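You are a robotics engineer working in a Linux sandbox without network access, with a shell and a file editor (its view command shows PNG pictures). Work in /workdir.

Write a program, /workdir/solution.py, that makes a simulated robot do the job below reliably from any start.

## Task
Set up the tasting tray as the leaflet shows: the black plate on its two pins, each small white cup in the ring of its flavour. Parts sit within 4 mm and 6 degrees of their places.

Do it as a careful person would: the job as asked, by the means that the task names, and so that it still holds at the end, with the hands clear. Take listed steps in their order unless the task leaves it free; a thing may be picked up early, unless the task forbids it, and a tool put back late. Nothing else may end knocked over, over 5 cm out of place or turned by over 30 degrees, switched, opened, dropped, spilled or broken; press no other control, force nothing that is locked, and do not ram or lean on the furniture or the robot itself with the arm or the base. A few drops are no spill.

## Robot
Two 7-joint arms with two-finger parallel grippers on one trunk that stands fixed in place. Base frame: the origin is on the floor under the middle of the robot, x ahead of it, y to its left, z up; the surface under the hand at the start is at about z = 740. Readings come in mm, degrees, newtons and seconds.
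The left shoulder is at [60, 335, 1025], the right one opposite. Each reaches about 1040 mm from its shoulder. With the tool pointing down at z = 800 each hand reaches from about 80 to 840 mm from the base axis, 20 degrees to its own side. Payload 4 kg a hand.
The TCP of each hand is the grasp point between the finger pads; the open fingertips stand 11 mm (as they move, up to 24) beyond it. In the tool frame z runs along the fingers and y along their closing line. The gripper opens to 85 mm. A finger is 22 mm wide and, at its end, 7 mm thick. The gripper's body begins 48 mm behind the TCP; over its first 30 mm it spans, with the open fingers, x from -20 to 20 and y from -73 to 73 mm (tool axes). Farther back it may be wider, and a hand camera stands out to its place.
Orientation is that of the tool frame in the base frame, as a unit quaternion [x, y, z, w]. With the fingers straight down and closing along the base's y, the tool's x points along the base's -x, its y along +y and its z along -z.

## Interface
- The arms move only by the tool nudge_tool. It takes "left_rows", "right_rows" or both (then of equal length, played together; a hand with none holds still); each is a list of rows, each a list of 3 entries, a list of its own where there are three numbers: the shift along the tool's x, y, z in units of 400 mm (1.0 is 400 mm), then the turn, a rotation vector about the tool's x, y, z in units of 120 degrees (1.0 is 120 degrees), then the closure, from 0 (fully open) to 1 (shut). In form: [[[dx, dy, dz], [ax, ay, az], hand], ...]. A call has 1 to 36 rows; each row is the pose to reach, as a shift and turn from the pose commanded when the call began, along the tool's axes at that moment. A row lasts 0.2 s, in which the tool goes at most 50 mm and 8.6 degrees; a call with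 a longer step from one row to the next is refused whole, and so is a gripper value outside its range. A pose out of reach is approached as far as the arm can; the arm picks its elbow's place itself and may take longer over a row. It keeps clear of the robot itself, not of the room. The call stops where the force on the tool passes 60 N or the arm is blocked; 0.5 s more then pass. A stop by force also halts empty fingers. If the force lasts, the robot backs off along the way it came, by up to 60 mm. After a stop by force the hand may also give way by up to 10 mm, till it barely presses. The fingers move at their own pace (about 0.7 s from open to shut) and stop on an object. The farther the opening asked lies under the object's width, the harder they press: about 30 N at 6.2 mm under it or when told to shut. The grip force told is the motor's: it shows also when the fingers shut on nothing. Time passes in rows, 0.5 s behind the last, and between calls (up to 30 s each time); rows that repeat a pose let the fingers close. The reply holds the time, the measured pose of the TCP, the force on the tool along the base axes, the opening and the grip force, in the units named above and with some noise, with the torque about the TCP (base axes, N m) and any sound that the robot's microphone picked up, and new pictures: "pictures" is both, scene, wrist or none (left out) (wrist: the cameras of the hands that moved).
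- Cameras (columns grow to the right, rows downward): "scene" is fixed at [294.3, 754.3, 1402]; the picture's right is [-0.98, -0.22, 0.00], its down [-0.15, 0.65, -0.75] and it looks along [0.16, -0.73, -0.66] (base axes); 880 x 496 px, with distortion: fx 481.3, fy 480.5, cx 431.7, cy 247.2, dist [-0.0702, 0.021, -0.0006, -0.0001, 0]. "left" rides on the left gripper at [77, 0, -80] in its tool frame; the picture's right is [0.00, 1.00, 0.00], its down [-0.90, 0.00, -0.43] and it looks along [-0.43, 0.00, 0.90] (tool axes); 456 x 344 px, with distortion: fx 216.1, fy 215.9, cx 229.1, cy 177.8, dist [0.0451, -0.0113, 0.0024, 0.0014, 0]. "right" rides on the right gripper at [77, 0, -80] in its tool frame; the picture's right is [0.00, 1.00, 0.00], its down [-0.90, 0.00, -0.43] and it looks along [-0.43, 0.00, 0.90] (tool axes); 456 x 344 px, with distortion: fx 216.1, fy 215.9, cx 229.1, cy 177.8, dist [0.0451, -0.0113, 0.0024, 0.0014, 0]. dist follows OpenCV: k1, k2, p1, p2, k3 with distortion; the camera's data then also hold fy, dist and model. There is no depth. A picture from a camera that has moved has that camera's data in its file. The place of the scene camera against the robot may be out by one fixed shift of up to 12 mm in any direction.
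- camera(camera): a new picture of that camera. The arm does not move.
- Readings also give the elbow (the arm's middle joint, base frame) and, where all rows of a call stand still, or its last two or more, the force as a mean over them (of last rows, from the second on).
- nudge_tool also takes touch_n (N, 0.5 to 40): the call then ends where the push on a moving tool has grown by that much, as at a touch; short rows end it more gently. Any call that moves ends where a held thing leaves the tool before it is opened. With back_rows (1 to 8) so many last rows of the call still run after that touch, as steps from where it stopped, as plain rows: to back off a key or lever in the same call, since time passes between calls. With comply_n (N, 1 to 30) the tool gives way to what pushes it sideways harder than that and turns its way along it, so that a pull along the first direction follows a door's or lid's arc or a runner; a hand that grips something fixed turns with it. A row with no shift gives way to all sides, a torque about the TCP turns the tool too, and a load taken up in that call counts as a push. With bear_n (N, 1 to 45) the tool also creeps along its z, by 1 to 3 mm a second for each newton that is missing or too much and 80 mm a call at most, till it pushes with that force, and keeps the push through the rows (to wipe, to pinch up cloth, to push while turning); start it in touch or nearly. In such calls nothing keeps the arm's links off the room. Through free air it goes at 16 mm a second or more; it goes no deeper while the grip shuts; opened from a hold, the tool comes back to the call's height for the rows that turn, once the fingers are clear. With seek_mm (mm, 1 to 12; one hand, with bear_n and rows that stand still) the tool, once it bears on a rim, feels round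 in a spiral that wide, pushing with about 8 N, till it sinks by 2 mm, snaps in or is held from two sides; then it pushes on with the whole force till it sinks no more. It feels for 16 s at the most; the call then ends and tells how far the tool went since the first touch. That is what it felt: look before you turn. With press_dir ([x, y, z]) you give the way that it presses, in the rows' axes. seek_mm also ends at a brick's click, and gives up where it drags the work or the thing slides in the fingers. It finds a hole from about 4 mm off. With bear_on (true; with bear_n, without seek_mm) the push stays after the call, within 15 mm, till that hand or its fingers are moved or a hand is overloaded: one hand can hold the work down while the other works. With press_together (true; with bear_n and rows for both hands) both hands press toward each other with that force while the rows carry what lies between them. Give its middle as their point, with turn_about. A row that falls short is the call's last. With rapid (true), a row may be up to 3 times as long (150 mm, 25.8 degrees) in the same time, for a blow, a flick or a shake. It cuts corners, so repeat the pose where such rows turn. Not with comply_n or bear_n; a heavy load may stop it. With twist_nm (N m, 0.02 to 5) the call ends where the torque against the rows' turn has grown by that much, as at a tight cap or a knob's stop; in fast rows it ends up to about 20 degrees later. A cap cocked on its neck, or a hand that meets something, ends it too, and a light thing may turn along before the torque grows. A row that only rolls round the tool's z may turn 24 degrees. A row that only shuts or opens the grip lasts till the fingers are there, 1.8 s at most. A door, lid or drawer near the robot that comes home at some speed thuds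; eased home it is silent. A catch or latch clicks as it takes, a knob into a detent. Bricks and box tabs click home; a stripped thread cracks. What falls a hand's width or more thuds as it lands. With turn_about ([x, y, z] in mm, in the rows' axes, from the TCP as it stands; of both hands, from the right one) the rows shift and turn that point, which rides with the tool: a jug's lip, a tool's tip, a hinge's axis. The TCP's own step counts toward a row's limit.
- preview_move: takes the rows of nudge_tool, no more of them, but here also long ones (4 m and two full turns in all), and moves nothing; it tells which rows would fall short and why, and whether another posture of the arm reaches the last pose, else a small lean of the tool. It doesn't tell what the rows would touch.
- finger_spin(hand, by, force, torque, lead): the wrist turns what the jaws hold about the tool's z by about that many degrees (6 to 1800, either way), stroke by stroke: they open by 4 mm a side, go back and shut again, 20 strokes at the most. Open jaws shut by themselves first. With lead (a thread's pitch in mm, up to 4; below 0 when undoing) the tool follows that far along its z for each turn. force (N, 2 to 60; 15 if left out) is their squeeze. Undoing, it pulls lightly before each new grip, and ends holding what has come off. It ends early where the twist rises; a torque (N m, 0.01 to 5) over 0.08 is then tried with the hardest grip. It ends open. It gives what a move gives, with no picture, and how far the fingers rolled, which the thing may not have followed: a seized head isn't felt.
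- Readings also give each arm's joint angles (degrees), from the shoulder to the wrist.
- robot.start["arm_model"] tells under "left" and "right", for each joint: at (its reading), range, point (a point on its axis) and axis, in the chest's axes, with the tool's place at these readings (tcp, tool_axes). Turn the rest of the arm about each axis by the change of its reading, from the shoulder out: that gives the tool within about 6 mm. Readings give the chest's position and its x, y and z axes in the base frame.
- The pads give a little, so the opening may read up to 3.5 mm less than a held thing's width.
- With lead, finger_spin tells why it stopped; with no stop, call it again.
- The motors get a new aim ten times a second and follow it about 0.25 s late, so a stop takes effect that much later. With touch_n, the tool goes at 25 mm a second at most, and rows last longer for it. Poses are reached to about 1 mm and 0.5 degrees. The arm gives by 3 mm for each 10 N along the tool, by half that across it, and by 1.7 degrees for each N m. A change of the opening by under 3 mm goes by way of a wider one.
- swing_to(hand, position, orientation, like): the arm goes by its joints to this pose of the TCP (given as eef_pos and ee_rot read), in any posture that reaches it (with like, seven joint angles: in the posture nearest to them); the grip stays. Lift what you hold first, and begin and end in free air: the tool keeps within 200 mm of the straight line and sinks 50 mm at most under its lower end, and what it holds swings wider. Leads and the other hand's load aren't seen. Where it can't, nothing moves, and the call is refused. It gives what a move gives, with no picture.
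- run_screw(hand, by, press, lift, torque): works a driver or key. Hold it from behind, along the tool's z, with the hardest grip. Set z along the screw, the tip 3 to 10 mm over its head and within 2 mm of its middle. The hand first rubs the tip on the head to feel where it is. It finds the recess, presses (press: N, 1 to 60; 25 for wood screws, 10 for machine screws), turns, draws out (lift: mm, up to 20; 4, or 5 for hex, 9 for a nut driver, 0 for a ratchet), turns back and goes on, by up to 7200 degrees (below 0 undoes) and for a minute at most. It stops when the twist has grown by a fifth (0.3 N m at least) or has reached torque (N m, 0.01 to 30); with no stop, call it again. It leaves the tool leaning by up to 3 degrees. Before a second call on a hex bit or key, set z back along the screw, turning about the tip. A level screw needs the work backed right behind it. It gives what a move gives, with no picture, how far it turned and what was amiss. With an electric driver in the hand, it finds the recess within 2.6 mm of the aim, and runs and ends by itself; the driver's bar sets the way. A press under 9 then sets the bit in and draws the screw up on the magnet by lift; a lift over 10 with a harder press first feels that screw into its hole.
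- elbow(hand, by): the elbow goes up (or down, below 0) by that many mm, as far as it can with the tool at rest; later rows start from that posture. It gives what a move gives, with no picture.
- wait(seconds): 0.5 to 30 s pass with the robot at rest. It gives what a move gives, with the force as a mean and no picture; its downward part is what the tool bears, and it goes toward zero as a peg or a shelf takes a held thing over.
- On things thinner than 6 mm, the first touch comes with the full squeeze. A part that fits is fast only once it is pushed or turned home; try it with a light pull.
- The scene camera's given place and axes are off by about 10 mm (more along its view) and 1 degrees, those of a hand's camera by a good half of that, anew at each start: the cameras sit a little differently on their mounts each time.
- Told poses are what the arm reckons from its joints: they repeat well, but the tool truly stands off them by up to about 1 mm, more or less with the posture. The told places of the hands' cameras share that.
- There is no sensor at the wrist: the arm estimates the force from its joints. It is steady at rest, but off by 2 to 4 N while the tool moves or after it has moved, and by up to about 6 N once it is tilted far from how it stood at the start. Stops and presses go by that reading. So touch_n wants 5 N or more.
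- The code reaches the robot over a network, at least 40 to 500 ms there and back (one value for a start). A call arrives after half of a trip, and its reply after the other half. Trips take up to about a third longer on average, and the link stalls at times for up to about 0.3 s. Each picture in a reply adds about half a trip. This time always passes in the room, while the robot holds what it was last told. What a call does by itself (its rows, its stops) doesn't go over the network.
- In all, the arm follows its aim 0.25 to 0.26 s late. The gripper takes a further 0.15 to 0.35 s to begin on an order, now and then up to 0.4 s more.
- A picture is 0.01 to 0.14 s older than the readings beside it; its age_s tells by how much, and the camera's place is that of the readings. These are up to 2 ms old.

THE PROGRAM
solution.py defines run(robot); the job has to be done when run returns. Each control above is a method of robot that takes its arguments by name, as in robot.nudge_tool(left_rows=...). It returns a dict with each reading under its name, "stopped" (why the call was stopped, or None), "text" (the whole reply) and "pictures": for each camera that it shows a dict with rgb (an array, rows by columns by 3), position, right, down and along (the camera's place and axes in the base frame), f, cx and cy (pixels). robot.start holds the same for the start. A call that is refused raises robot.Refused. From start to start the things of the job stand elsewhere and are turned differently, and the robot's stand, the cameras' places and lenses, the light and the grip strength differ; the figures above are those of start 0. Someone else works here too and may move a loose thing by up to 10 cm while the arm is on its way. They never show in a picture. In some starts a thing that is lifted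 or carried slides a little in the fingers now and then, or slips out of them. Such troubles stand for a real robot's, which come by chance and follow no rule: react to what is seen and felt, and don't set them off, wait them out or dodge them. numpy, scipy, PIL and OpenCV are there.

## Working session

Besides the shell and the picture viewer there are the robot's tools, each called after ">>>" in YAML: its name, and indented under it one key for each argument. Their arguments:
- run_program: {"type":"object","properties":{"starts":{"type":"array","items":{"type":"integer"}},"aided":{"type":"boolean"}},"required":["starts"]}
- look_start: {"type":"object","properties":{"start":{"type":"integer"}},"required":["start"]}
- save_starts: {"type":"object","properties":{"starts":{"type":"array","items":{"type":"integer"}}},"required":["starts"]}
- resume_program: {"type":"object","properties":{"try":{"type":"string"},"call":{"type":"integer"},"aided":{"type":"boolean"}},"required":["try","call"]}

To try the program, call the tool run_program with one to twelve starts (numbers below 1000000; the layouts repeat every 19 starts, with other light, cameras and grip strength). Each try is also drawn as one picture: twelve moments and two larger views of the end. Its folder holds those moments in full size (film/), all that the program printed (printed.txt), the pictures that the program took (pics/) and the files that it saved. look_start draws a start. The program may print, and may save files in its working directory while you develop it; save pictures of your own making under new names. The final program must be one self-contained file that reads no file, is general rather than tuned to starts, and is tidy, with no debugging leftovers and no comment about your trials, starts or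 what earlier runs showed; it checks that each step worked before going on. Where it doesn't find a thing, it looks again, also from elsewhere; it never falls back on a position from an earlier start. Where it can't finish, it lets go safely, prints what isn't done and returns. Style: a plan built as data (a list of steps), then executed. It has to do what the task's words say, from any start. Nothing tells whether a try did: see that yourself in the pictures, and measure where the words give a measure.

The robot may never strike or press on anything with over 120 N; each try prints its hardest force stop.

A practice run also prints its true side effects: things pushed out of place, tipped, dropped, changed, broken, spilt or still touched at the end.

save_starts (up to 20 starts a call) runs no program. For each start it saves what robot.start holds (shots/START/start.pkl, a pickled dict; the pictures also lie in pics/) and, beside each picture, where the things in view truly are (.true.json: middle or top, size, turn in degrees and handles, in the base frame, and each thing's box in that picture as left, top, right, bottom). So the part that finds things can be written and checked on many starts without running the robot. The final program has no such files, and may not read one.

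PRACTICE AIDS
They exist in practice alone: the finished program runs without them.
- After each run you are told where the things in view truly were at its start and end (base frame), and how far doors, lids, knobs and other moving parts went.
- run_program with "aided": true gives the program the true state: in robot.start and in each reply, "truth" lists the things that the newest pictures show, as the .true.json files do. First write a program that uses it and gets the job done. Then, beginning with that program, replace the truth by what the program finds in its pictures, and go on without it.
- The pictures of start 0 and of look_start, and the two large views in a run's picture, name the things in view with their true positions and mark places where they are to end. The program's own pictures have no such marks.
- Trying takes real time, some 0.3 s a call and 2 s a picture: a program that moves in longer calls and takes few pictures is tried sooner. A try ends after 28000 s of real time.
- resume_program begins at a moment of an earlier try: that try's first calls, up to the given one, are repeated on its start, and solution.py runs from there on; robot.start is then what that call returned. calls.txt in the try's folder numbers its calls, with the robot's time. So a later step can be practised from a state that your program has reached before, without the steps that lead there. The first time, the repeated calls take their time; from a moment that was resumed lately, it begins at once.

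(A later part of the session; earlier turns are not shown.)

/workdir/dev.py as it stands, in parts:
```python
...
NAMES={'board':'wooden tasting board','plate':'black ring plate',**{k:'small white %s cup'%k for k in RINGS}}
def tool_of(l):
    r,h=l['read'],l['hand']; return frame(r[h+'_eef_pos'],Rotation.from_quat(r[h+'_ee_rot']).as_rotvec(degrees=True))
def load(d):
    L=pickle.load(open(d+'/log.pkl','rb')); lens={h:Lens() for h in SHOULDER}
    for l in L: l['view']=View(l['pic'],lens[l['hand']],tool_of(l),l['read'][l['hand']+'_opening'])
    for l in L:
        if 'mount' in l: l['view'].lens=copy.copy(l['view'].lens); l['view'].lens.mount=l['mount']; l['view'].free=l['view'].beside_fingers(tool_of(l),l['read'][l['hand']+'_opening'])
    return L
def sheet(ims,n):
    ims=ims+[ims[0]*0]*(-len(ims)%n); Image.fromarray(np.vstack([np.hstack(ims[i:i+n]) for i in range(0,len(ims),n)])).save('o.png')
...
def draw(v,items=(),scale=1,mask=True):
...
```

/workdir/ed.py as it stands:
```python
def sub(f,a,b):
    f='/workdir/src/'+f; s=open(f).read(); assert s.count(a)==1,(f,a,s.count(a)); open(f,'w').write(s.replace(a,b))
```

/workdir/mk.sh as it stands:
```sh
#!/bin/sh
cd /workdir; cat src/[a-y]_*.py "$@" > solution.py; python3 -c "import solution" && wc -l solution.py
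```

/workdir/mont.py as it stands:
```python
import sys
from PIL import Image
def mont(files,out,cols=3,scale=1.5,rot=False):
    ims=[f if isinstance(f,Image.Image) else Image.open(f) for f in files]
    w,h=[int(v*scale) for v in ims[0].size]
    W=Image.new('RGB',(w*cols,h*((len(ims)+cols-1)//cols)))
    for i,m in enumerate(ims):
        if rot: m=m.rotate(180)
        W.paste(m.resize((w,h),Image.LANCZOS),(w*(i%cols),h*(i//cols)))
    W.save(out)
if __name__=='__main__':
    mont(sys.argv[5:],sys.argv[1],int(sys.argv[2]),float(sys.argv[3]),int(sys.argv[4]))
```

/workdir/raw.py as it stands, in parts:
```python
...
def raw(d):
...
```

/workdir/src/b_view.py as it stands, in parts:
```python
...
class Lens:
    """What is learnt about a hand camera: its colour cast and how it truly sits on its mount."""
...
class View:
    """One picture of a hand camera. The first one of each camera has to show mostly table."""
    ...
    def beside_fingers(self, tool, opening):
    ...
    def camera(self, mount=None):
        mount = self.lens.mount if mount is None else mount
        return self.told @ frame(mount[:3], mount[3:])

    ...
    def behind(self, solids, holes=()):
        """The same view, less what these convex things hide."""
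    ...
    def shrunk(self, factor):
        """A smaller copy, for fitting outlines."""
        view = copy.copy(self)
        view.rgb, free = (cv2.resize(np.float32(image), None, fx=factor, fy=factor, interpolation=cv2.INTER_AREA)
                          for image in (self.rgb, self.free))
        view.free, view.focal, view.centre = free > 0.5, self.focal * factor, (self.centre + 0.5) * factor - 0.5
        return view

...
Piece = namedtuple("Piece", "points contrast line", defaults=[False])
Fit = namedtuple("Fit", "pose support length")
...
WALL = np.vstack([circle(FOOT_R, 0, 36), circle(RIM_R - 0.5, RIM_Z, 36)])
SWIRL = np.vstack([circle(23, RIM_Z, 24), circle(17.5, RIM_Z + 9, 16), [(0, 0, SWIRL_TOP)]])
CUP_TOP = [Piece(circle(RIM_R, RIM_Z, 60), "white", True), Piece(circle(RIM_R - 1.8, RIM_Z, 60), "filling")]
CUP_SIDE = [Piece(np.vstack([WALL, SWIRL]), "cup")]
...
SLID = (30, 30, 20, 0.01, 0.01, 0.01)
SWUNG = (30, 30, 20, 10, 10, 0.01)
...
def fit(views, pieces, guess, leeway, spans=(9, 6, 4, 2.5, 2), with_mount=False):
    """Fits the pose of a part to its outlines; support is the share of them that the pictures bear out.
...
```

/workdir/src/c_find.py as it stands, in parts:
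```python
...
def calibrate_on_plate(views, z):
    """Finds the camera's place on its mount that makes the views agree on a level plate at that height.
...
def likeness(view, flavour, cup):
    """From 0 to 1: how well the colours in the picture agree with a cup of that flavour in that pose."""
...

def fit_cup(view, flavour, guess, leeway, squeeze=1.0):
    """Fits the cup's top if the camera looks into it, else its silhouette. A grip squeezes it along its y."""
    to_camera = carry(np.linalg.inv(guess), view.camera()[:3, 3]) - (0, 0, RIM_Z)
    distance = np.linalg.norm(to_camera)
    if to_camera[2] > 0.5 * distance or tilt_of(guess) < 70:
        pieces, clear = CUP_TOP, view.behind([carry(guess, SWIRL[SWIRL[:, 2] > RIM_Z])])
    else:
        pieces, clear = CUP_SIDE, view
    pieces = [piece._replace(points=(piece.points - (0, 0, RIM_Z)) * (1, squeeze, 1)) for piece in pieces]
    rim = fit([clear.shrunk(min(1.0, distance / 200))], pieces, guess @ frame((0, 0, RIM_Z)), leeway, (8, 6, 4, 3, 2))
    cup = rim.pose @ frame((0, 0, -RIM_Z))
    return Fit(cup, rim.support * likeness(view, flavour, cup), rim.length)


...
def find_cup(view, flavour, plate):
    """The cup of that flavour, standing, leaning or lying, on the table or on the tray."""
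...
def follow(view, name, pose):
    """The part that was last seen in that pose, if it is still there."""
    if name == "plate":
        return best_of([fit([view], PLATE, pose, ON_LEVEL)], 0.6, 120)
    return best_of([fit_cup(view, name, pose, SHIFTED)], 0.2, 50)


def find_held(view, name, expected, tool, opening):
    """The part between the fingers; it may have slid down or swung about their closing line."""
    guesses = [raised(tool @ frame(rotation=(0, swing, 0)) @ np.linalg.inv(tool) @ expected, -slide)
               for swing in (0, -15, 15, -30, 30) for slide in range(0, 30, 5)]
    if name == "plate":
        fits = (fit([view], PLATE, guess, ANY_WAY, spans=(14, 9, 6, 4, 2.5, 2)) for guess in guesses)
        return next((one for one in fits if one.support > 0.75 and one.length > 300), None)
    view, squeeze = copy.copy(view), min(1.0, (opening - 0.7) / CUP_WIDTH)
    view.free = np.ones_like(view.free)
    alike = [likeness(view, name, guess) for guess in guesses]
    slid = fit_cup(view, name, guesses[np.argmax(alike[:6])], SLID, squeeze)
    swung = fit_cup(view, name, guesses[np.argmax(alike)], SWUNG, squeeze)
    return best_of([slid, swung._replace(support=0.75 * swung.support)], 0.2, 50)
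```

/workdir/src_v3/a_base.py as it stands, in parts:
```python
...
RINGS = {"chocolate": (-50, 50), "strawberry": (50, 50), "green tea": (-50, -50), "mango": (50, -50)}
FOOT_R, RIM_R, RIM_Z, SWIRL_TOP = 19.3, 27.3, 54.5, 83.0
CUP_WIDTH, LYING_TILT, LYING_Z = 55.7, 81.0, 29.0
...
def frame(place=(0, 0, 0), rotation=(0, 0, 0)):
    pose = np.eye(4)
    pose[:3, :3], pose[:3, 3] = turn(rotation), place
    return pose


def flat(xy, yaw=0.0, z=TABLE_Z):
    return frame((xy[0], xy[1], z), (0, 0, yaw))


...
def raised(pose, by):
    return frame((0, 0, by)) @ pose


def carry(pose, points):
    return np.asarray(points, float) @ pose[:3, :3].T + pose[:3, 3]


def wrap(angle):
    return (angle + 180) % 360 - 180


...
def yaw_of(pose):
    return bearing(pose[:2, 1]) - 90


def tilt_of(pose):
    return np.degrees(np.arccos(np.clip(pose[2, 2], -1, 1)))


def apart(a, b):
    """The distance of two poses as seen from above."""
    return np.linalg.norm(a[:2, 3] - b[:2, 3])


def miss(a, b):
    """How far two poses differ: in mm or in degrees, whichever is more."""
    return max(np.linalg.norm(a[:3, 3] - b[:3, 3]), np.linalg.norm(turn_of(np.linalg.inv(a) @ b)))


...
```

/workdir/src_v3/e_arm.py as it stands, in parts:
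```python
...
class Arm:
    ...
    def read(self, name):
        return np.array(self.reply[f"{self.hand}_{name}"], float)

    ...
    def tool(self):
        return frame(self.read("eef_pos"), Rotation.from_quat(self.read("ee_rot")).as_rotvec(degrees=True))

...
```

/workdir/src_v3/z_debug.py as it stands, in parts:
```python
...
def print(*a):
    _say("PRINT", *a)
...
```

View /workdir/o.png

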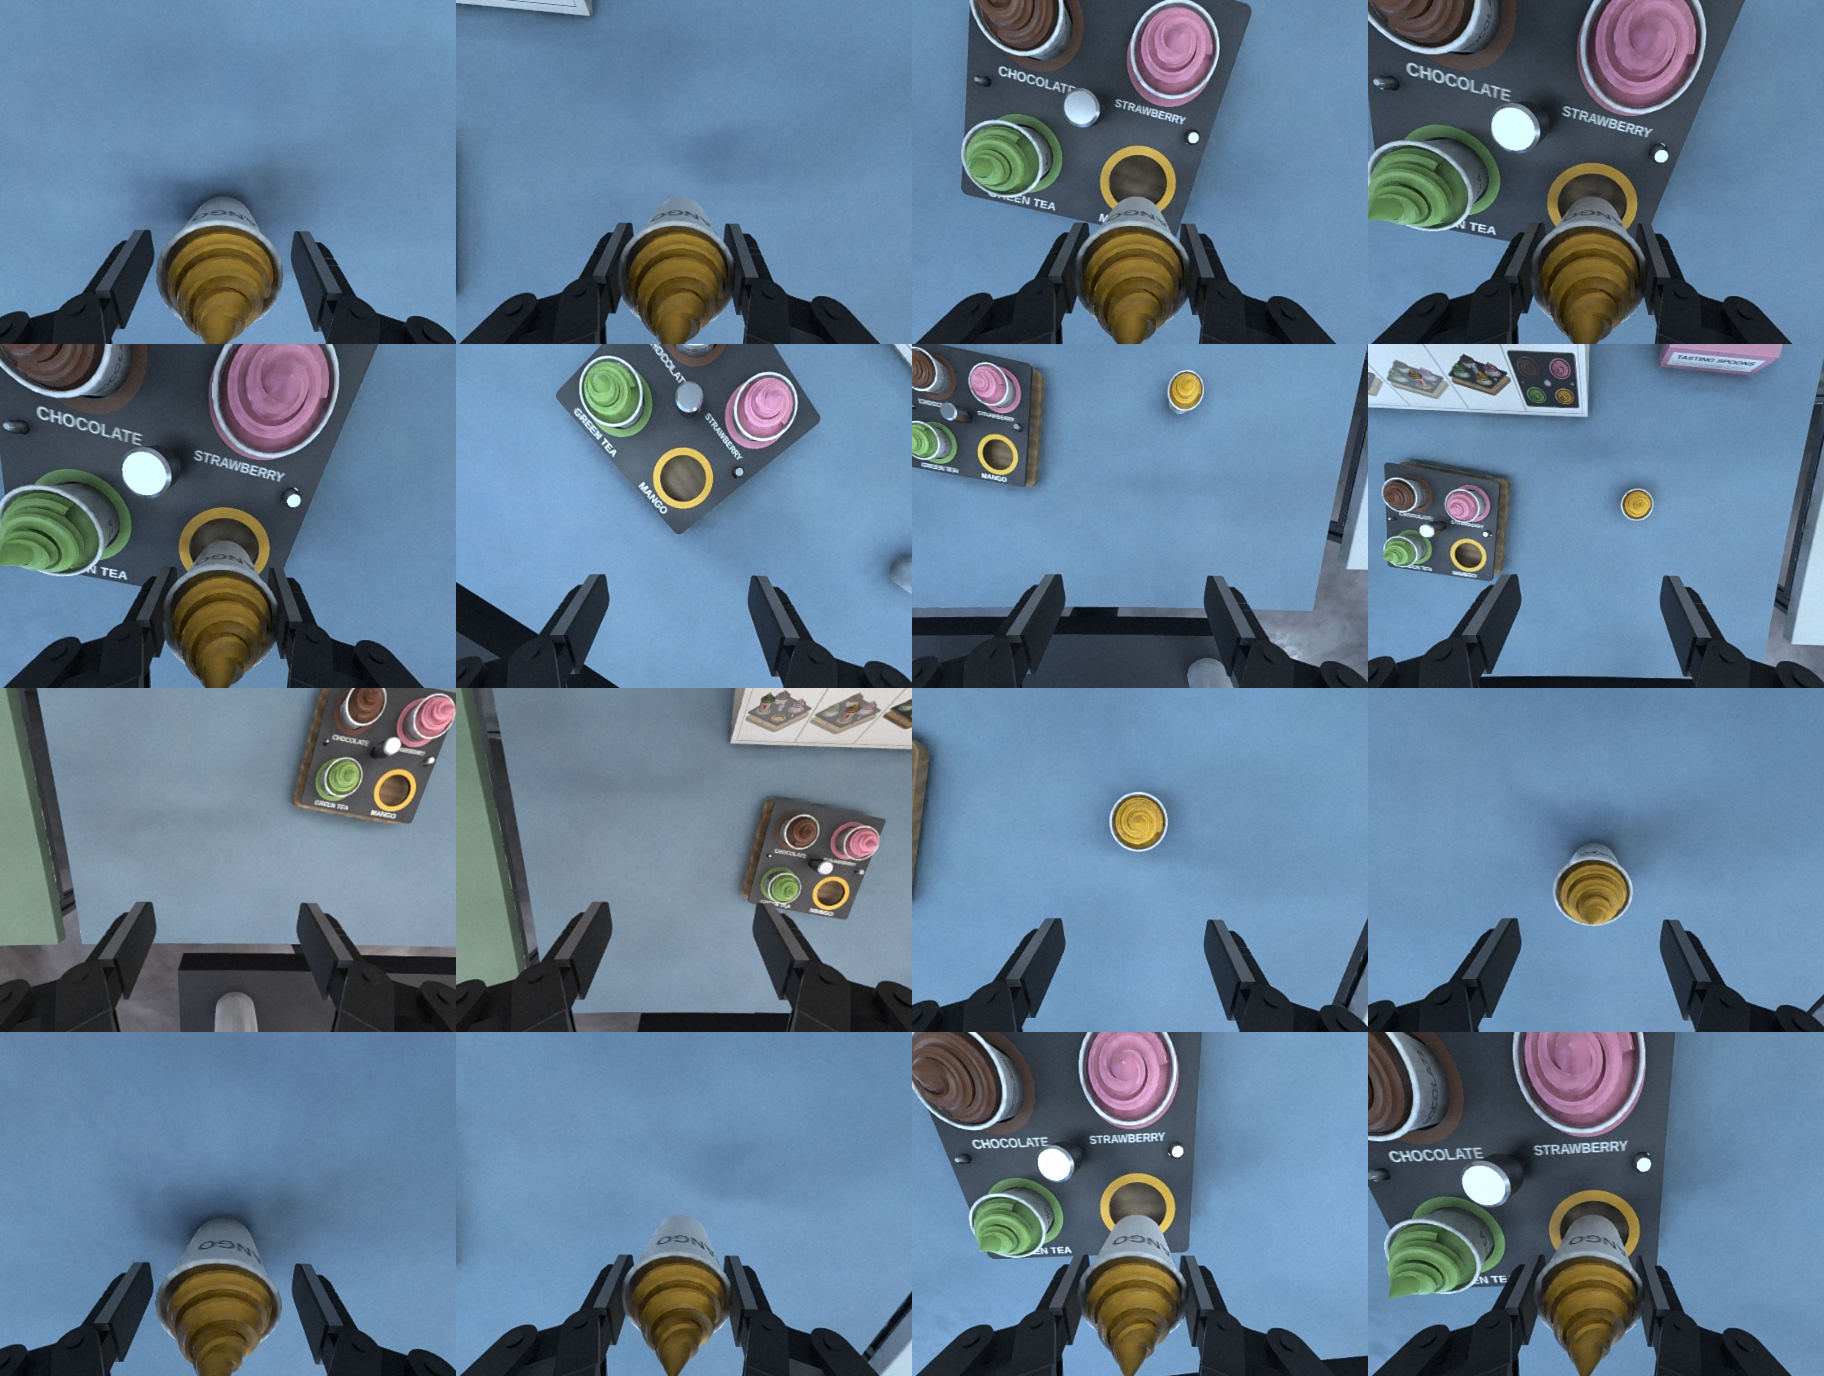

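```bash
cd /workdir && cat >> raw.py <<'E'
def calib(V):
    ks=sorted(V)
    for h,z in (('left',740),('right',780)):
        for i in range(len(ks)-2):
            vs=[V[k] for k in ks[i:i+3]]
            if all(v.hand==h for v in vs) and all(abs(abs(wrap(yaw_of(a.tool)-yaw_of(b.tool)))-90)<20 for a,b in zip(vs,vs[1:])):
                try: calibrate_on_plate(vs,z); break
                except Trouble: pass
    for v in V.values(): v.free=v.beside_fingers(v.tool,76)
E
cat > t.py <<'E'
exec(open('raw.py').read())
V=raw('runs/059_start314'); calib(V)
c=find_cup(V[163],'mango',None); print(c.pose[:3,3])
pose=flat(c.pose[:2,3],yaw_of(V[169].tool))
for k in (166,169):
    f=follow(V[k],'mango',pose); pose=f.pose; print(k,pose[:3,3],f.support,V[k].tool[:3,3],tilt_of(V[k].tool))
held=np.linalg.inv(V[169].tool)@pose
old=fit_cup
ims=[]
def fit_cup(view,*a):
    r=old(view,*a); print('    ',r.pose[:3,3],'tilt %.1f s%.2f l%d'%(tilt_of(r.pose),r.support,r.length),'rim',carry(np.linalg.inv(view.tool)@r.pose,(0,0,RIM_Z)))
    ims.append(draw(view,[(r.pose,CUP_TOP+[Piece(WALL,'cup')])],3)[540:,440:900]); return r
for k in (174,176,180,182):
    v=V[k]; f=find_held(v,'mango',v.tool@held,v.tool,52.6); held=np.linalg.inv(v.tool)@f.pose
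    print(k,v.tool[:3,3],'%.1f'%tilt_of(v.tool),f.pose[:3,3],'%.1f'%tilt_of(f.pose))
sheet(ims,4)
E
python3 t.py
```

```text
[ 650.34 -239.63  740.  ]
166 [ 649.82 -239.62  740.18] 0.7670945307059067 [ 652.76 -239.51  846.78] 169.8481752618778
169 [ 649.93 -239.46  740.22] 0.5215483198091051 [ 652.43 -239.79  786.31] 170.05622854732152
     [ 650.76 -240.55  834.33] tilt 0.1 s0.55 l260 rim [  0.46   0.2  -11.05]
     [ 649.29 -241.49  833.77] tilt 1.5 s0.54 l260 rim [ -0.03   0.1  -10.56]
174 [ 652.18 -240.43  877.86] 170.0 [ 650.76 -240.55  834.33] 0.1
     [536.88  71.51 829.15] tilt 0.1 s0.55 l193 rim [-0.92 -0.12 -8.8 ]
     [542.89  71.   826.93] tilt 6.3 s0.69 l199 rim [-1.24 -0.06 -6.27]
176 [539.27  71.52 875.14] 170.0 [536.88  71.51 829.15] 0.1
     [547.06  71.42 799.92] tilt 6.8 s0.57 l199 rim [  0.46   0.1  -10.91]
     [549.34  68.01 799.62] tilt 6.1 s0.64 l210 rim [  0.75   0.43 -10.67]
180 [553.63  72.01 843.11] 176.9 [547.06  71.42 799.92] 6.8
     [547.43  71.54 798.78] tilt 6.8 s0.52 l239 rim [  0.66   0.11 -11.25]
     [545.41  70.72 798.32] tilt 8.4 s0.55 l254 rim [  0.02   0.07 -10.63]
182 [553.82  72.16 841.62] 176.9 [547.43  71.54 798.78] 6.8
```

View /workdir/o.png

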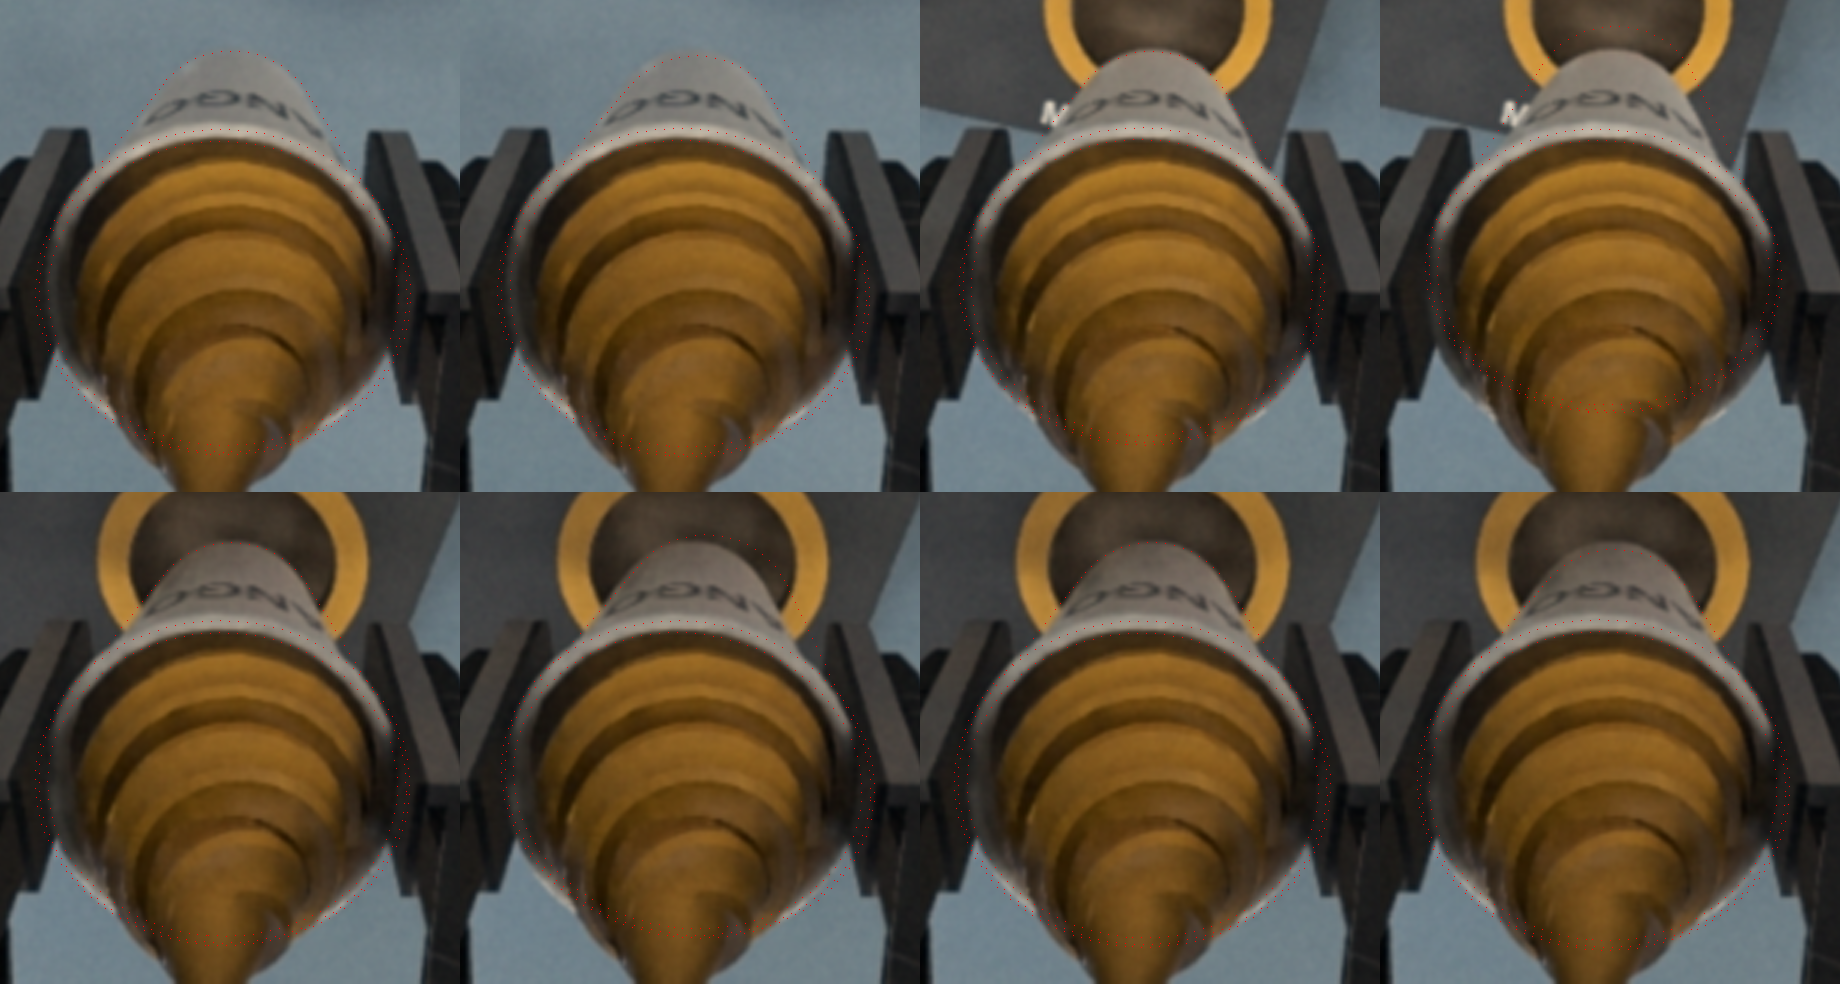

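```bash
cd /workdir && cat > t3.py <<'E'
exec(open('dev.py').read())
cases=[]
for d in sorted(glob.glob('runs/0[2-6]*')):
    if not os.path.exists(d+'/log.pkl'): continue
    try: L=pickle.load(open(d+'/log.pkl','rb'))
    except Exception as e: continue
    if not L or 'mount' not in L[0] or not L[0].get('truth'): continue
    white={}
    last=None; seq=None
    for i,l in enumerate(L):
        h=l['hand']
        if h not in white:
            ln=Lens(); View(l['pic'],ln,tool_of(l),85); white[h]=ln.white
        if 'check_hold' in l['tag']:
            if seq is None and last is not None:
                T=tool_of(last); names=[k for k in RINGS if NAMES[k] in last['truth'] and np.linalg.norm(np.array(last['truth'][NAMES[k]]['centre'])-T[:3,3])<25 and (last['truth'][NAMES[k]].get('tilt') or 0)<2]
                seq=dict(d=d,i=i,name=names[0] if names else None,white=white[h],first=last,pics=[])
                if names: cases.append(seq)
            if seq: seq['pics'].append(l)
        else:
            last=l; seq=None
print(len(cases),sum(len(c['pics']) for c in cases), Counter(c['d'][5:8] for c in cases))
pickle.dump(cases,open('held.pkl','wb'))
for c in cases:
    t=[(l['truth'].get(NAMES[c['name']]) or {}).get('tilt') for l in c['pics']]
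    if any(x is None or x>=3 for x in t): print(c['d'],c['i'],c['name'],t,['%.0f'%(tilt_of(tool_of(l))-tilt_of(tool_of(c['first']))) for l in c['pics']],[l['read'][l['hand']+'_opening'] for l in c['pics']])
print(cases[-1]['pics'][0]['truth'][NAMES[cases[-1]['name']]])
E
time python3 t3.py
```

```text
177 496 Counter({'022': 50, '047': 39, '040': 24, '060': 24, '036': 20, '020': 14, '044': 2, '057': 2, '045': 1, '046': 1})
runs/020_start4 32 chocolate [0, 10, 10] ['-0', '-1', '-1'] [54.5, 54.5, 54.5]
runs/022_start14 29 strawberry [6, 5, 4] ['-0', '-0', '-0'] [55.2, 55.2, 55.2]
runs/047_start198 43 chocolate [0, 0, 8] ['0', '0', '7'] [52.0, 52.0, 52.0]
runs/060_start314 25 chocolate [3, 2, 2] ['-0', '0', '0'] [54.0, 54.0, 54.0]
{'name': 'small white mango cup', 'centre': [414.0, 57.0, 873.0], 'size': [57.0, 57.0, 84.0], 'yaw': -62.0, 'tilt': 0, 'foot_top_z': [831.0, 915.0]}
real	0m4.564s
user	0m2.216s
sys	0m1.919s
```

```bash
cd /workdir && cat > t4.py <<'E'
exec(open('dev.py').read())
from multiprocessing import Pool
cv2.setNumThreads(1)
cases=pickle.load(open('held.pkl','rb'))
def fit_cup2(view, flavour, guess, leeway, squeeze, extra):
    to_camera = carry(np.linalg.inv(guess), view.camera()[:3, 3]) - (0, 0, RIM_Z)
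    distance = np.linalg.norm(to_camera)
    pieces, clear = CUP_TOP+extra, view.behind([carry(guess, SWIRL[SWIRL[:, 2] > RIM_Z])])
    pieces = [piece._replace(points=(piece.points - (0, 0, RIM_Z)) * (1, squeeze, 1)) for piece in pieces]
    rim = fit([clear.shrunk(min(1.0, distance / 200))], pieces, guess @ frame((0, 0, RIM_Z)), leeway, (8, 6, 4, 3, 2))
    cup = rim.pose @ frame((0, 0, -RIM_Z))
    return Fit(cup, rim.support * likeness(view, flavour, cup), rim.length)
def one(c):
    out=[]; name=c['name']; T0=tool_of(c['first'])
    for j,l in enumerate(c['pics']):
        t=l['truth'].get(NAMES[name])
        if not t or t['tilt']>1 or l['read'][l['hand']+'_grasp_force']<1: continue
        ln=Lens(); ln.white=c['white']; ln.mount=l['mount']; tool=tool_of(l); op=l['read'][l['hand']+'_opening']
        view=View(l['pic'],ln,tool,op); view.free=np.ones_like(view.free)
        tp=flat(t['centre'],yaw_of(tool),t['foot_top_z'][0]); squeeze=min(1.0,(op-0.7)/CUP_WIDTH)
        for off in (0,(-20,-10,10,20)[(c['i']+j)%4]):
            expected=tool@frame(rotation=(0,off,0))@np.linalg.inv(tool)@tp
            guesses = [raised(tool @ frame(rotation=(0, swing, 0)) @ np.linalg.inv(tool) @ expected, -slide)
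               for swing in (0, -15, 15, -30, 30) for slide in range(0, 30, 5)]
            alike=[likeness(view,name,g) for g in guesses]
            row=[]
            for extra in ([],CUP_SIDE,[Piece(WALL,'cup')]):
                for g,lw in ((guesses[np.argmax(alike[:6])],SLID),(guesses[np.argmax(alike)],SWUNG)):
                    f=fit_cup2(view,name,g,lw,squeeze,extra)
                    row.append((f.support,f.length,tilt_of(f.pose),apart(f.pose,tp),f.pose[2,3]-tp[2,3]))
            out.append((c['d'],c['i']+j,name,off,np.array(row)))
    return out
with Pool(2) as p: R=sum(p.map(one,cases),[])
pickle.dump(R,open('heldres.pkl','wb'))
E
time python3 t4.py; cat > t5.py <<'E'
import pickle,numpy as np
np.set_printoptions(precision=2,suppress=True,linewidth=200)
R=pickle.load(open('heldres.pkl','rb'))
A=np.array([r[4] for r in R]); off=np.array([r[3] for r in R])
for m,mn in enumerate(('top','top+side','top+wall')):
  sl,sw=A[:,2*m],A[:,2*m+1]
  for rn,rule in (('slid',sl[:,0]<0),('swung',sl[:,0]>=0),('s.75',.75*sw[:,0]>sl[:,0]),('s.9',.9*sw[:,0]>sl[:,0]),('l.85',.85*sw[:,1]>sl[:,1]),('both',(.85*sw[:,0]>sl[:,0])&(.9*sw[:,1]>sl[:,1]))):
    ch=np.where(rule[:,None],sw,sl); s=''
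    for o in (0,10,20):
        e=ch[np.abs(off)==o]; s+=' | %d: foot %s >4:%d tilt %s'%(o,np.percentile(e[:,3],[50,95,100]).round(1),(e[:,3]>4).sum(),np.percentile(e[:,2],[95,100]).round(1))
    print(mn,rn,s,'min s %.2f'%ch[off==0,0].min())
print((off==0).sum(),(abs(off)==10).sum(),(abs(off)==20).sum())
E
python3 t5.py
```

```text
top slid  | 0: foot [1.2 2.4 3.8] >4:0 tilt [0. 0.] | 10: foot [10.4 12.3 13.8] >4:241 tilt [10. 10.] | 20: foot [19.8 25.5 32.6] >4:243 tilt [20. 20.] min s 0.42
top swung  | 0: foot [ 2.1 33.6 41.6] >4:77 tilt [42.4 55.6] | 10: foot [ 2.2 26.1 45.7] >4:33 tilt [29.4 70.7] | 20: foot [ 2.2 21.3 45.2] >4:32 tilt [23.3 63.7] min s 0.48
top s.75  | 0: foot [1.2 2.4 7.5] >4:1 tilt [0.  8.9] | 10: foot [ 9.9 11.8 13.8] >4:192 tilt [10. 10.] | 20: foot [ 2.4 21.3 45.2] >4:56 tilt [20.  63.7] min s 0.42
top s.9  | 0: foot [ 1.2  2.5 35.6] >4:5 tilt [ 0. 49.] | 10: foot [ 2.4 11.2 43.6] >4:68 tilt [10.  60.8] | 20: foot [ 2.2 20.  45.2] >4:37 tilt [20.  63.7] min s 0.50
top l.85  | 0: foot [ 1.2  2.7 35.6] >4:11 tilt [ 1.6 49. ] | 10: foot [ 4.3 12.1 43.6] >4:127 tilt [10.  60.8] | 20: foot [ 2.3 20.3 45.2] >4:44 tilt [20.  63.7] min s 0.45
top both  | 0: foot [ 1.2  2.4 35.6] >4:2 tilt [ 0. 49.] | 10: foot [ 9.1 11.9 26.1] >4:140 tilt [10.  30.1] | 20: foot [ 2.3 21.  45.2] >4:47 tilt [20.  63.7] min s 0.49
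top+side slid  | 0: foot [1.3 2.7 4.5] >4:2 tilt [0. 0.] | 10: foot [10.3 12.4 15.4] >4:241 tilt [10. 10.] | 20: foot [19.6 23.6 26.9] >4:243 tilt [20. 20.] min s 0.32
top+side swung  | 0: foot [ 2.3 33.7 41.7] >4:76 tilt [42.6 55.9] | 10: foot [ 2.1 26.  45.9] >4:36 tilt [29.7 72. ] | 20: foot [ 2.2 25.6 45.3] >4:32 tilt [29.3 63.4] min s 0.14
top+side s.75  | 0: foot [1.3 2.7 4.5] >4:2 tilt [0. 0.] | 10: foot [ 4.4 11.6 27.1] >4:126 tilt [10.  31.8] | 20: foot [ 2.4 20.2 43.8] >4:52 tilt [20.  58.5] min s 0.32
top+side s.9  | 0: foot [ 1.3  2.8 28.6] >4:8 tilt [ 0.  35.8] | 10: foot [ 2.2 11.1 43.6] >4:58 tilt [10.  61.2] | 20: foot [ 2.3 19.7 45.3] >4:37 tilt [20.  63.4] min s 0.38
top+side l.85  | 0: foot [ 1.3  2.8 36. ] >4:6 tilt [ 0.2 49.6] | 10: foot [ 2.8 11.8 43.6] >4:95 tilt [10.  61.2] | 20: foot [ 2.3 19.2 45.3] >4:44 tilt [20.  63.4] min s 0.36
top+side both  | 0: foot [1.3 2.7 4.5] >4:2 tilt [0.  2.9] | 10: foot [ 2.7 11.5 27.1] >4:89 tilt [10.  31.8] | 20: foot [ 2.3 19.4 45.3] >4:42 tilt [20.  63.4] min s 0.36
top+wall slid  | 0: foot [1.3 2.6 4. ] >4:1 tilt [0. 0.] | 10: foot [10.3 12.  13.4] >4:241 tilt [10. 10.] | 20: foot [19.5 23.1 26.9] >4:243 tilt [20. 20.] min s 0.32
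top+wall swung  | 0: foot [ 2.3 33.7 41.7] >4:73 tilt [42.6 55.9] | 10: foot [ 2.1 26.  46.1] >4:37 tilt [29.7 71.5] | 20: foot [ 2.2 25.6 45.3] >4:31 tilt [29.3 63.4] min s 0.15
top+wall s.75  | 0: foot [1.3 2.6 4. ] >4:1 tilt [0. 0.] | 10: foot [ 4.4 11.6 27.1] >4:124 tilt [10.  31.8] | 20: foot [ 2.3 19.8 43.8] >4:50 tilt [20.  58.5] min s 0.32
top+wall s.9  | 0: foot [ 1.3  2.8 28.6] >4:8 tilt [ 0.  35.8] | 10: foot [ 2.2 11.1 43.6] >4:55 tilt [10.  61.2] | 20: foot [ 2.3 19.7 45.3] >4:36 tilt [20.  63.4] min s 0.39
top+wall l.85  | 0: foot [ 1.3  2.9 36. ] >4:7 tilt [ 0.3 49.6] | 10: foot [ 2.9 11.7 43.6] >4:96 tilt [10.  61.2] | 20: foot [ 2.3 19.3 45.3] >4:43 tilt [20.  63.4] min s 0.36
top+wall both  | 0: foot [1.3 2.7 6.3] >4:2 tilt [0.  7.5] | 10: foot [ 2.9 11.5 43.6] >4:92 tilt [10.  61.2] | 20: foot [ 2.3 19.6 45.3] >4:41 tilt [20.  63.4] min s 0.38
484 241 243
real	2m28.202s
user	4m46.720s
sys	0m1.213s
```

```bash
cd /workdir && python3 - <<'E'
s=open('t4.py').read()
a=s.index("        for off in"); b=s.index("    return out\nwith Pool")
s=s[:a]+'''        row=[]
        for swing in range(-50,51,5):
            expected=tool@frame(rotation=(0,swing,0))@np.linalg.inv(tool)@tp
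            guesses=[raised(expected,-slide) for slide in range(0,30,5)]
            g=max(guesses,key=lambda g:likeness(view,name,g))
            f=fit_cup2(view,name,g,SLID,squeeze,CUP_SIDE)
            row.append((f.support,f.length,tilt_of(f.pose),apart(f.pose,tp),f.pose[2,3]-tp[2,3],likeness(view,name,f.pose)))
        out.append((c['d'],c['i']+j,name,180-tilt_of(tool),np.array(row)))
'''+s[b:].replace('heldres','heldres2')
open('t6.py','w').write(s)
E
time python3 t6.py; cat > t7.py <<'E'
import pickle,numpy as np
np.set_printoptions(precision=2,suppress=True,linewidth=220)
R=pickle.load(open('heldres2.pkl','rb'))
A=np.array([r[4] for r in R]); names=np.array([r[2] for r in R]); sw=np.arange(-50,51,5)
for n in set(names):
    B=A[names==n]; print(n); print(np.median(B[:,2:-2,0]/B[:,10:11,0],0)); print(np.median(B[:,2:-2,1]/B[:,10:11,1],0))
for sn,S in (('support',A[...,0]),('length',A[...,1]),('edge',A[...,0]/(A[...,5]+1e-6))):
  for step,slope in ((1,0.003),(0.95,0.003),(0.9,0.003),(0.95,0.006),(1,0.01)):
    s=''
    for off in (0,-10,10,-20,20):
        d=np.abs(sw-off); w=np.where(d>0,step,1)*(1-slope*d)*(d<=30)
        k=(S*w).argmax(1); e=A[np.arange(len(A)),k]
        s+=' | %d: >4:%d >7:%d max %.0f'%(off,(e[:,3]>4).sum(),(e[:,3]>7).sum(),e[:,3].max())
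    print(sn,step,slope,s)
E
python3 t7.py
```

```text
green tea
[0.5  0.5  0.51 0.5  0.53 0.6  0.77 0.94 1.   0.87 0.73 0.62 0.52 0.38 0.3  0.25 0.2 ]
[0.72 0.7  0.69 0.69 0.7  0.77 0.91 0.95 1.   0.88 0.73 0.66 0.59 0.53 0.46 0.42 0.36]
mango
[0.59 0.59 0.56 0.59 0.61 0.66 0.82 0.93 1.   0.85 0.75 0.66 0.56 0.41 0.33 0.28 0.24]
[0.81 0.81 0.76 0.74 0.71 0.78 0.89 0.96 1.   0.84 0.67 0.62 0.55 0.47 0.42 0.4  0.37]
chocolate
[0.5  0.5  0.52 0.53 0.57 0.6  0.75 0.91 1.   0.81 0.77 0.65 0.57 0.44 0.35 0.28 0.23]
[0.66 0.63 0.64 0.61 0.6  0.66 0.75 0.9  1.   0.86 0.67 0.61 0.55 0.5  0.44 0.39 0.36]
strawberry
[0.53 0.52 0.53 0.54 0.57 0.63 0.77 0.93 1.   0.84 0.73 0.62 0.52 0.38 0.3  0.26 0.21]
[0.77 0.76 0.73 0.7  0.7  0.73 0.88 0.98 1.   0.82 0.71 0.64 0.57 0.5  0.45 0.4  0.37]
support 1 0.003  | 0: >4:83 >7:6 max 20 | -10: >4:134 >7:29 max 20 | 10: >4:90 >7:9 max 15 | -20: >4:140 >7:35 max 34 | 20: >4:90 >7:9 max 15
support 0.95 0.003  | 0: >4:27 >7:0 max 7 | -10: >4:153 >7:66 max 12 | 10: >4:98 >7:23 max 15 | -20: >4:141 >7:41 max 34 | 20: >4:91 >7:11 max 21
support 0.9 0.003  | 0: >4:10 >7:0 max 7 | -10: >4:179 >7:111 max 12 | 10: >4:108 >7:45 max 12 | -20: >4:143 >7:46 max 34 | 20: >4:92 >7:12 max 21
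support 0.95 0.006  | 0: >4:18 >7:0 max 7 | -10: >4:187 >7:90 max 12 | 10: >4:90 >7:30 max 12 | -20: >4:179 >7:54 max 22 | 20: >4:80 >7:16 max 21
support 1 0.01  | 0: >4:37 >7:1 max 8 | -10: >4:215 >7:70 max 12 | 10: >4:86 >7:26 max 15 | -20: >4:224 >7:78 max 22 | 20: >4:92 >7:33 max 24
length 1 0.003  | 0: >4:178 >7:74 max 24 | -10: >4:221 >7:105 max 24 | 10: >4:187 >7:75 max 15 | -20: >4:227 >7:117 max 37 | 20: >4:183 >7:73 max 21
length 0.95 0.003  | 0: >4:107 >7:54 max 24 | -10: >4:248 >7:175 max 24 | 10: >4:187 >7:77 max 15 | -20: >4:231 >7:124 max 35 | 20: >4:184 >7:74 max 21
length 0.9 0.003  | 0: >4:69 >7:37 max 12 | -10: >4:271 >7:225 max 15 | 10: >4:189 >7:83 max 15 | -20: >4:237 >7:137 max 35 | 20: >4:184 >7:74 max 21
length 0.95 0.006  | 0: >4:87 >7:42 max 12 | -10: >4:261 >7:190 max 16 | 10: >4:177 >7:72 max 15 | -20: >4:261 >7:161 max 30 | 20: >4:174 >7:68 max 21
length 1 0.01  | 0: >4:117 >7:41 max 12 | -10: >4:267 >7:165 max 16 | 10: >4:156 >7:68 max 15 | -20: >4:280 >7:190 max 28 | 20: >4:170 >7:86 max 23
edge 1 0.003  | 0: >4:94 >7:8 max 20 | -10: >4:138 >7:30 max 20 | 10: >4:109 >7:16 max 20 | -20: >4:142 >7:35 max 30 | 20: >4:113 >7:24 max 28
edge 0.95 0.003  | 0: >4:23 >7:2 max 15 | -10: >4:158 >7:73 max 15 | 10: >4:126 >7:47 max 15 | -20: >4:145 >7:43 max 30 | 20: >4:117 >7:38 max 28
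edge 0.9 0.003  | 0: >4:9 >7:2 max 15 | -10: >4:183 >7:118 max 12 | 10: >4:155 >7:99 max 13 | -20: >4:147 >7:46 max 27 | 20: >4:135 >7:68 max 23
edge 0.95 0.006  | 0: >4:17 >7:2 max 15 | -10: >4:190 >7:92 max 12 | 10: >4:133 >7:76 max 15 | -20: >4:178 >7:54 max 31 | 20: >4:139 >7:81 max 23
edge 1 0.01  | 0: >4:36 >7:2 max 9 | -10: >4:210 >7:66 max 12 | 10: >4:142 >7:65 max 15 | -20: >4:221 >7:82 max 31 | 20: >4:189 >7:142 max 23
real	5m14.834s
user	10m12.363s
sys	0m1.354s
```

```bash
cd /workdir && python3 - <<'E'
from ed import sub
sub('c_find.py','''def fit_cup(view, flavour, guess, leeway, squeeze=1.0):
''','''def fit_cup(view, flavour, guess, leeway, squeeze=1.0, top=CUP_TOP):
''')
sub('c_find.py','pieces, clear = CUP_TOP, view.behind','pieces, clear = top, view.behind')
sub('c_find.py','SLID, squeeze)','SLID, squeeze, CUP_TOP + CUP_SIDE)')
sub('c_find.py','SWUNG, squeeze)','SWUNG, squeeze, CUP_TOP + CUP_SIDE)')
E
python3 t.py; Q=runs/059_start310/pics; ls $Q/*.png | tail -42 | xargs -n1 basename | tr '\n' ' '; python3 mont.py o.png 6 0.6 0 $(ls $Q/*.png | tail -42 | head -36)
```

```text
[ 650.34 -239.63  740.  ]
166 [ 649.82 -239.62  740.18] 0.7670945307059067 [ 652.76 -239.51  846.78] 169.8481752618778
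169 [ 649.93 -239.46  740.22] 0.5215483198091051 [ 652.43 -239.79  786.31] 170.05622854732152
     [ 651.44 -240.48  835.85] tilt 0.1 s0.51 l407 rim [  1.39   0.15 -12.43]
     [ 651.56 -240.58  835.9 ] tilt 0.1 s0.50 l401 rim [  1.44   0.12 -12.47]
174 [ 652.18 -240.43  877.86] 170.0 [ 651.44 -240.48  835.85] 0.1
     [537.11  71.49 829.66] tilt 0.1 s0.48 l250 rim [-0.61 -0.09 -9.27]
     [540.88  71.75 827.55] tilt 4.2 s0.55 l248 rim [-1.18 -0.14 -7.08]
176 [539.27  71.52 875.14] 170.0 [537.11  71.49 829.66] 0.1
     [547.65  71.36 800.91] tilt 6.8 s0.44 l253 rim [  1.1    0.21 -11.87]
     [549.51  67.97 800.08] tilt 6.2 s0.44 l237 rim [  1.04   0.5  -11.11]
180 [553.63  72.01 843.11] 176.9 [547.65  71.36 800.91] 6.8
     [548.08  71.47 799.83] tilt 6.8 s0.46 l345 rim [  1.36   0.24 -12.26]
     [547.57  70.43 799.44] tilt 7.2 s0.46 l330 rim [  1.03   0.18 -11.85]
182 [553.82  72.16 841.62] 176.9 [548.08  71.47 799.83] 6.8
121_right.png 126_left.png 129_left.png 135_left.png 137_left.png 140_left.png 146_left.png 150_right.png 153_right.png 155_right.png 162_right.png 167_right.png 169_right.png 172_right.png 175_left.png 178_left.png 182_left.png 186_left.png 191_left.png 197_left.png 199_left.png 201_left.png 204_right.png 207_right.png 213_left.png 215_left.png 220_left.png 224_left.png 228_left.png 233_left.png 237_right.png 241_right.png 246_right.png 248_right.png 251_right.png 255_right.png 261_right.png 264_left.png 266_left.png 269_left.png 271_left.png 273_left.png 
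```

View /workdir/o.png

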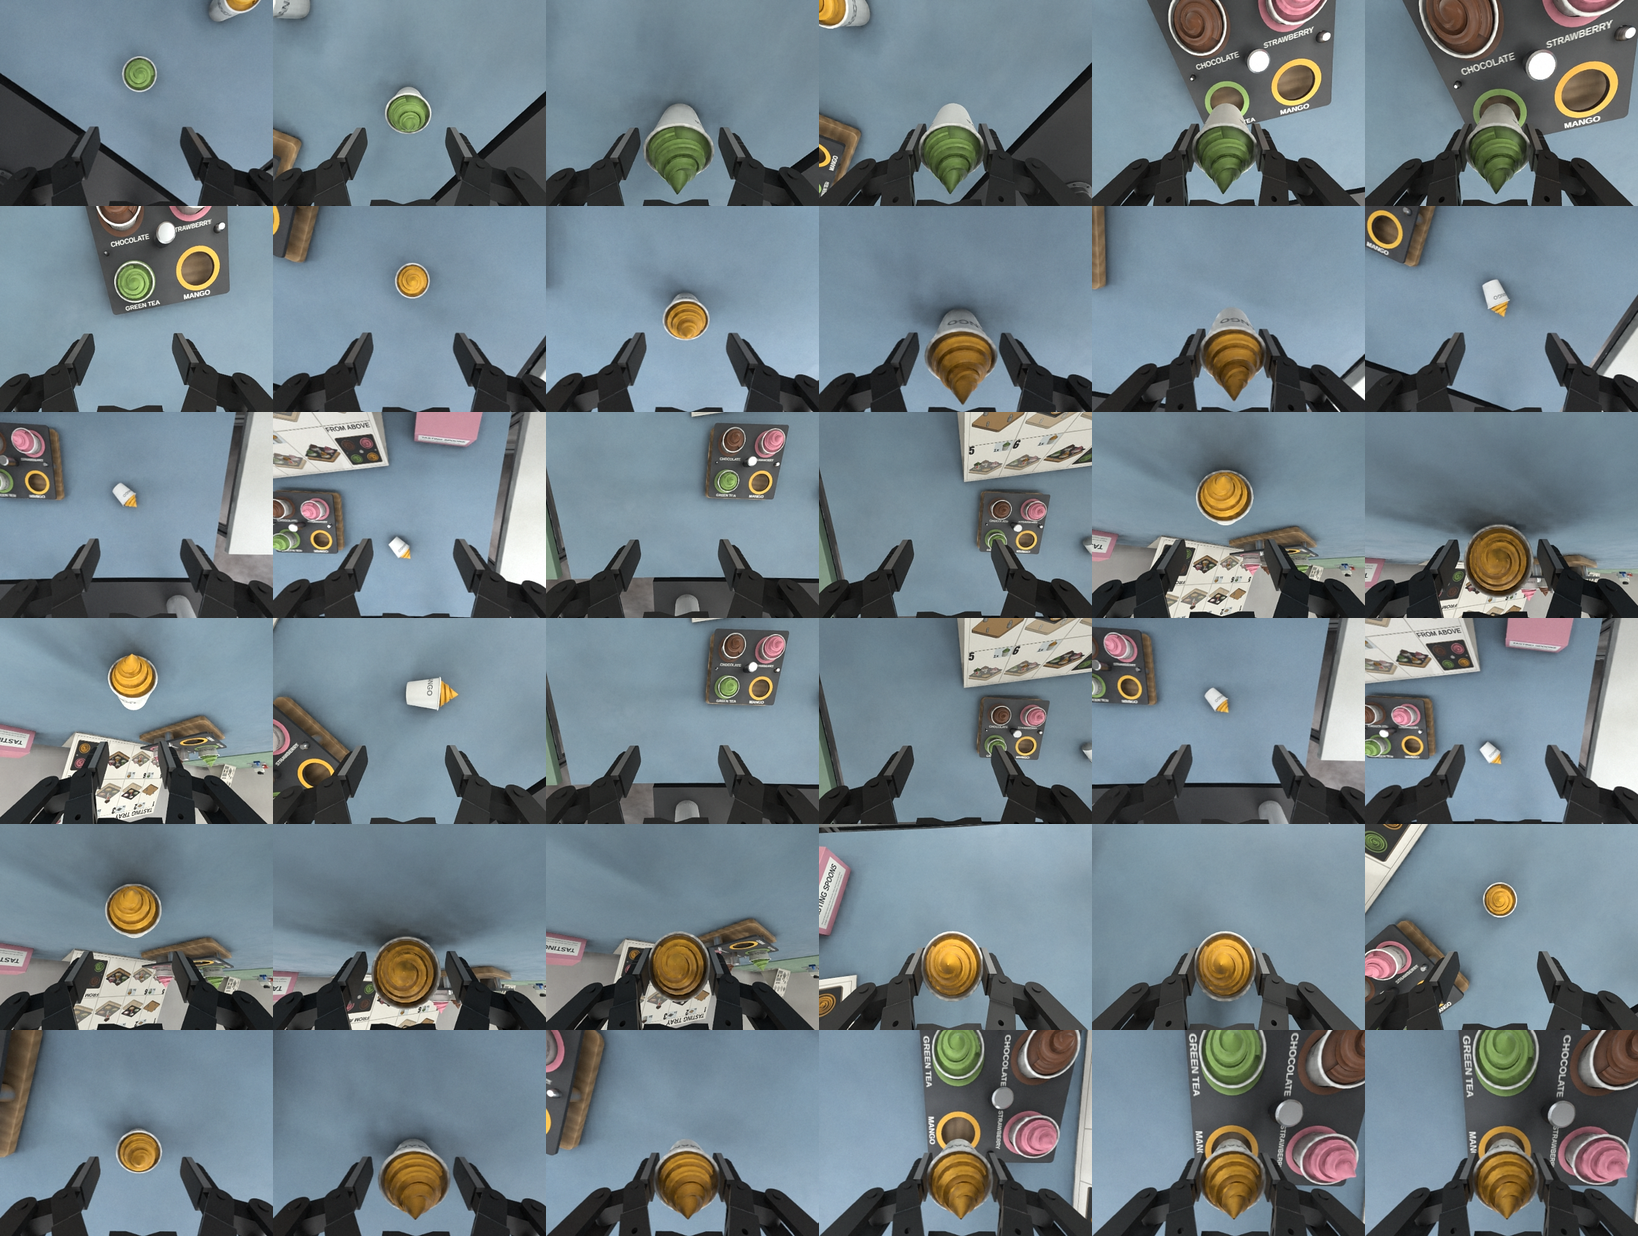

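```bash
cd /workdir && cat > t3.py <<'E'
exec(open('dev.py').read())
out=[]
for d in sorted(glob.glob('runs/0[2-6]*')):
    if not os.path.exists(d+'/log.pkl'): continue
    try: L=pickle.load(open(d+'/log.pkl','rb'))
    except Exception as e: continue
    if not L or 'mount' not in L[0] or 'known' not in L[0]: continue
    white={}
    for i,l in enumerate(L[:-1]):
        h=l['hand']; tool=tool_of(l); op=l['read'][h+'_opening']
        if h not in white:
            ln=Lens(); View(l['pic'],ln,tool,85); white[h]=ln.white
        if 'check_hold' in l['tag'] and op>45:
            for n in RINGS:
                p=L[i+1]['known'].get(n)
                if p is not None and np.linalg.norm(carry(p,(0,0,RIM_Z))-tool[:3,3])<30 and not np.allclose(p,l['known'].get(n,p)):
                    lean=180-tilt_of(np.linalg.inv(tool)@p)
                    if lean>25:
                        ln=Lens(); ln.white=white[h]; ln.mount=l['mount']; v=View(l['pic'],ln,tool,op)
                        f=find_held(v,n,p,tool,op); v.free[:]=True
                        o=fit_cup(v,n,p,SLID,min(1,(op-.7)/CUP_WIDTH))
                        out.append((round(lean,-1),o.support,f.support if f else 0,miss(f.pose,p) if f else -1))
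out=np.array(out)
for k in sorted(set(out[:,0])):
    o=out[out[:,0]==k]; print(k,len(o),'old',np.percentile(o[:,1],[0,10,50]),'new',np.percentile(o[:,2],[0,10,50]),'diff',np.percentile(o[:,3],[50,90,100]))
E
time python3 t3.py
```

```text
30.0 22 old [0.52 0.53 0.64] new [0.36 0.42 0.48] diff [0.38 1.58 1.98]
40.0 19 old [0.45 0.49 0.63] new [0.32 0.36 0.48] diff [ 0.38 11.99 12.46]
50.0 14 old [0.36 0.4  0.73] new [0.33 0.35 0.49] diff [ 0.65 12.11 12.55]
80.0 12 old [0.07 0.19 0.48] new [0.   0.03 0.43] diff [ 0.35  9.62 12.09]
120.0 3 old [0.63 0.63 0.65] new [0.62 0.63 0.67] diff [ 0.61  9.44 11.65]
real	0m20.186s
user	0m18.568s
sys	0m1.135s
```

```bash
cd /workdir && ./mk.sh && cp solution.py clean_v4.py && rm -rf src_v4 && cp -r src src_v4
```

```text
1165 solution.py
```

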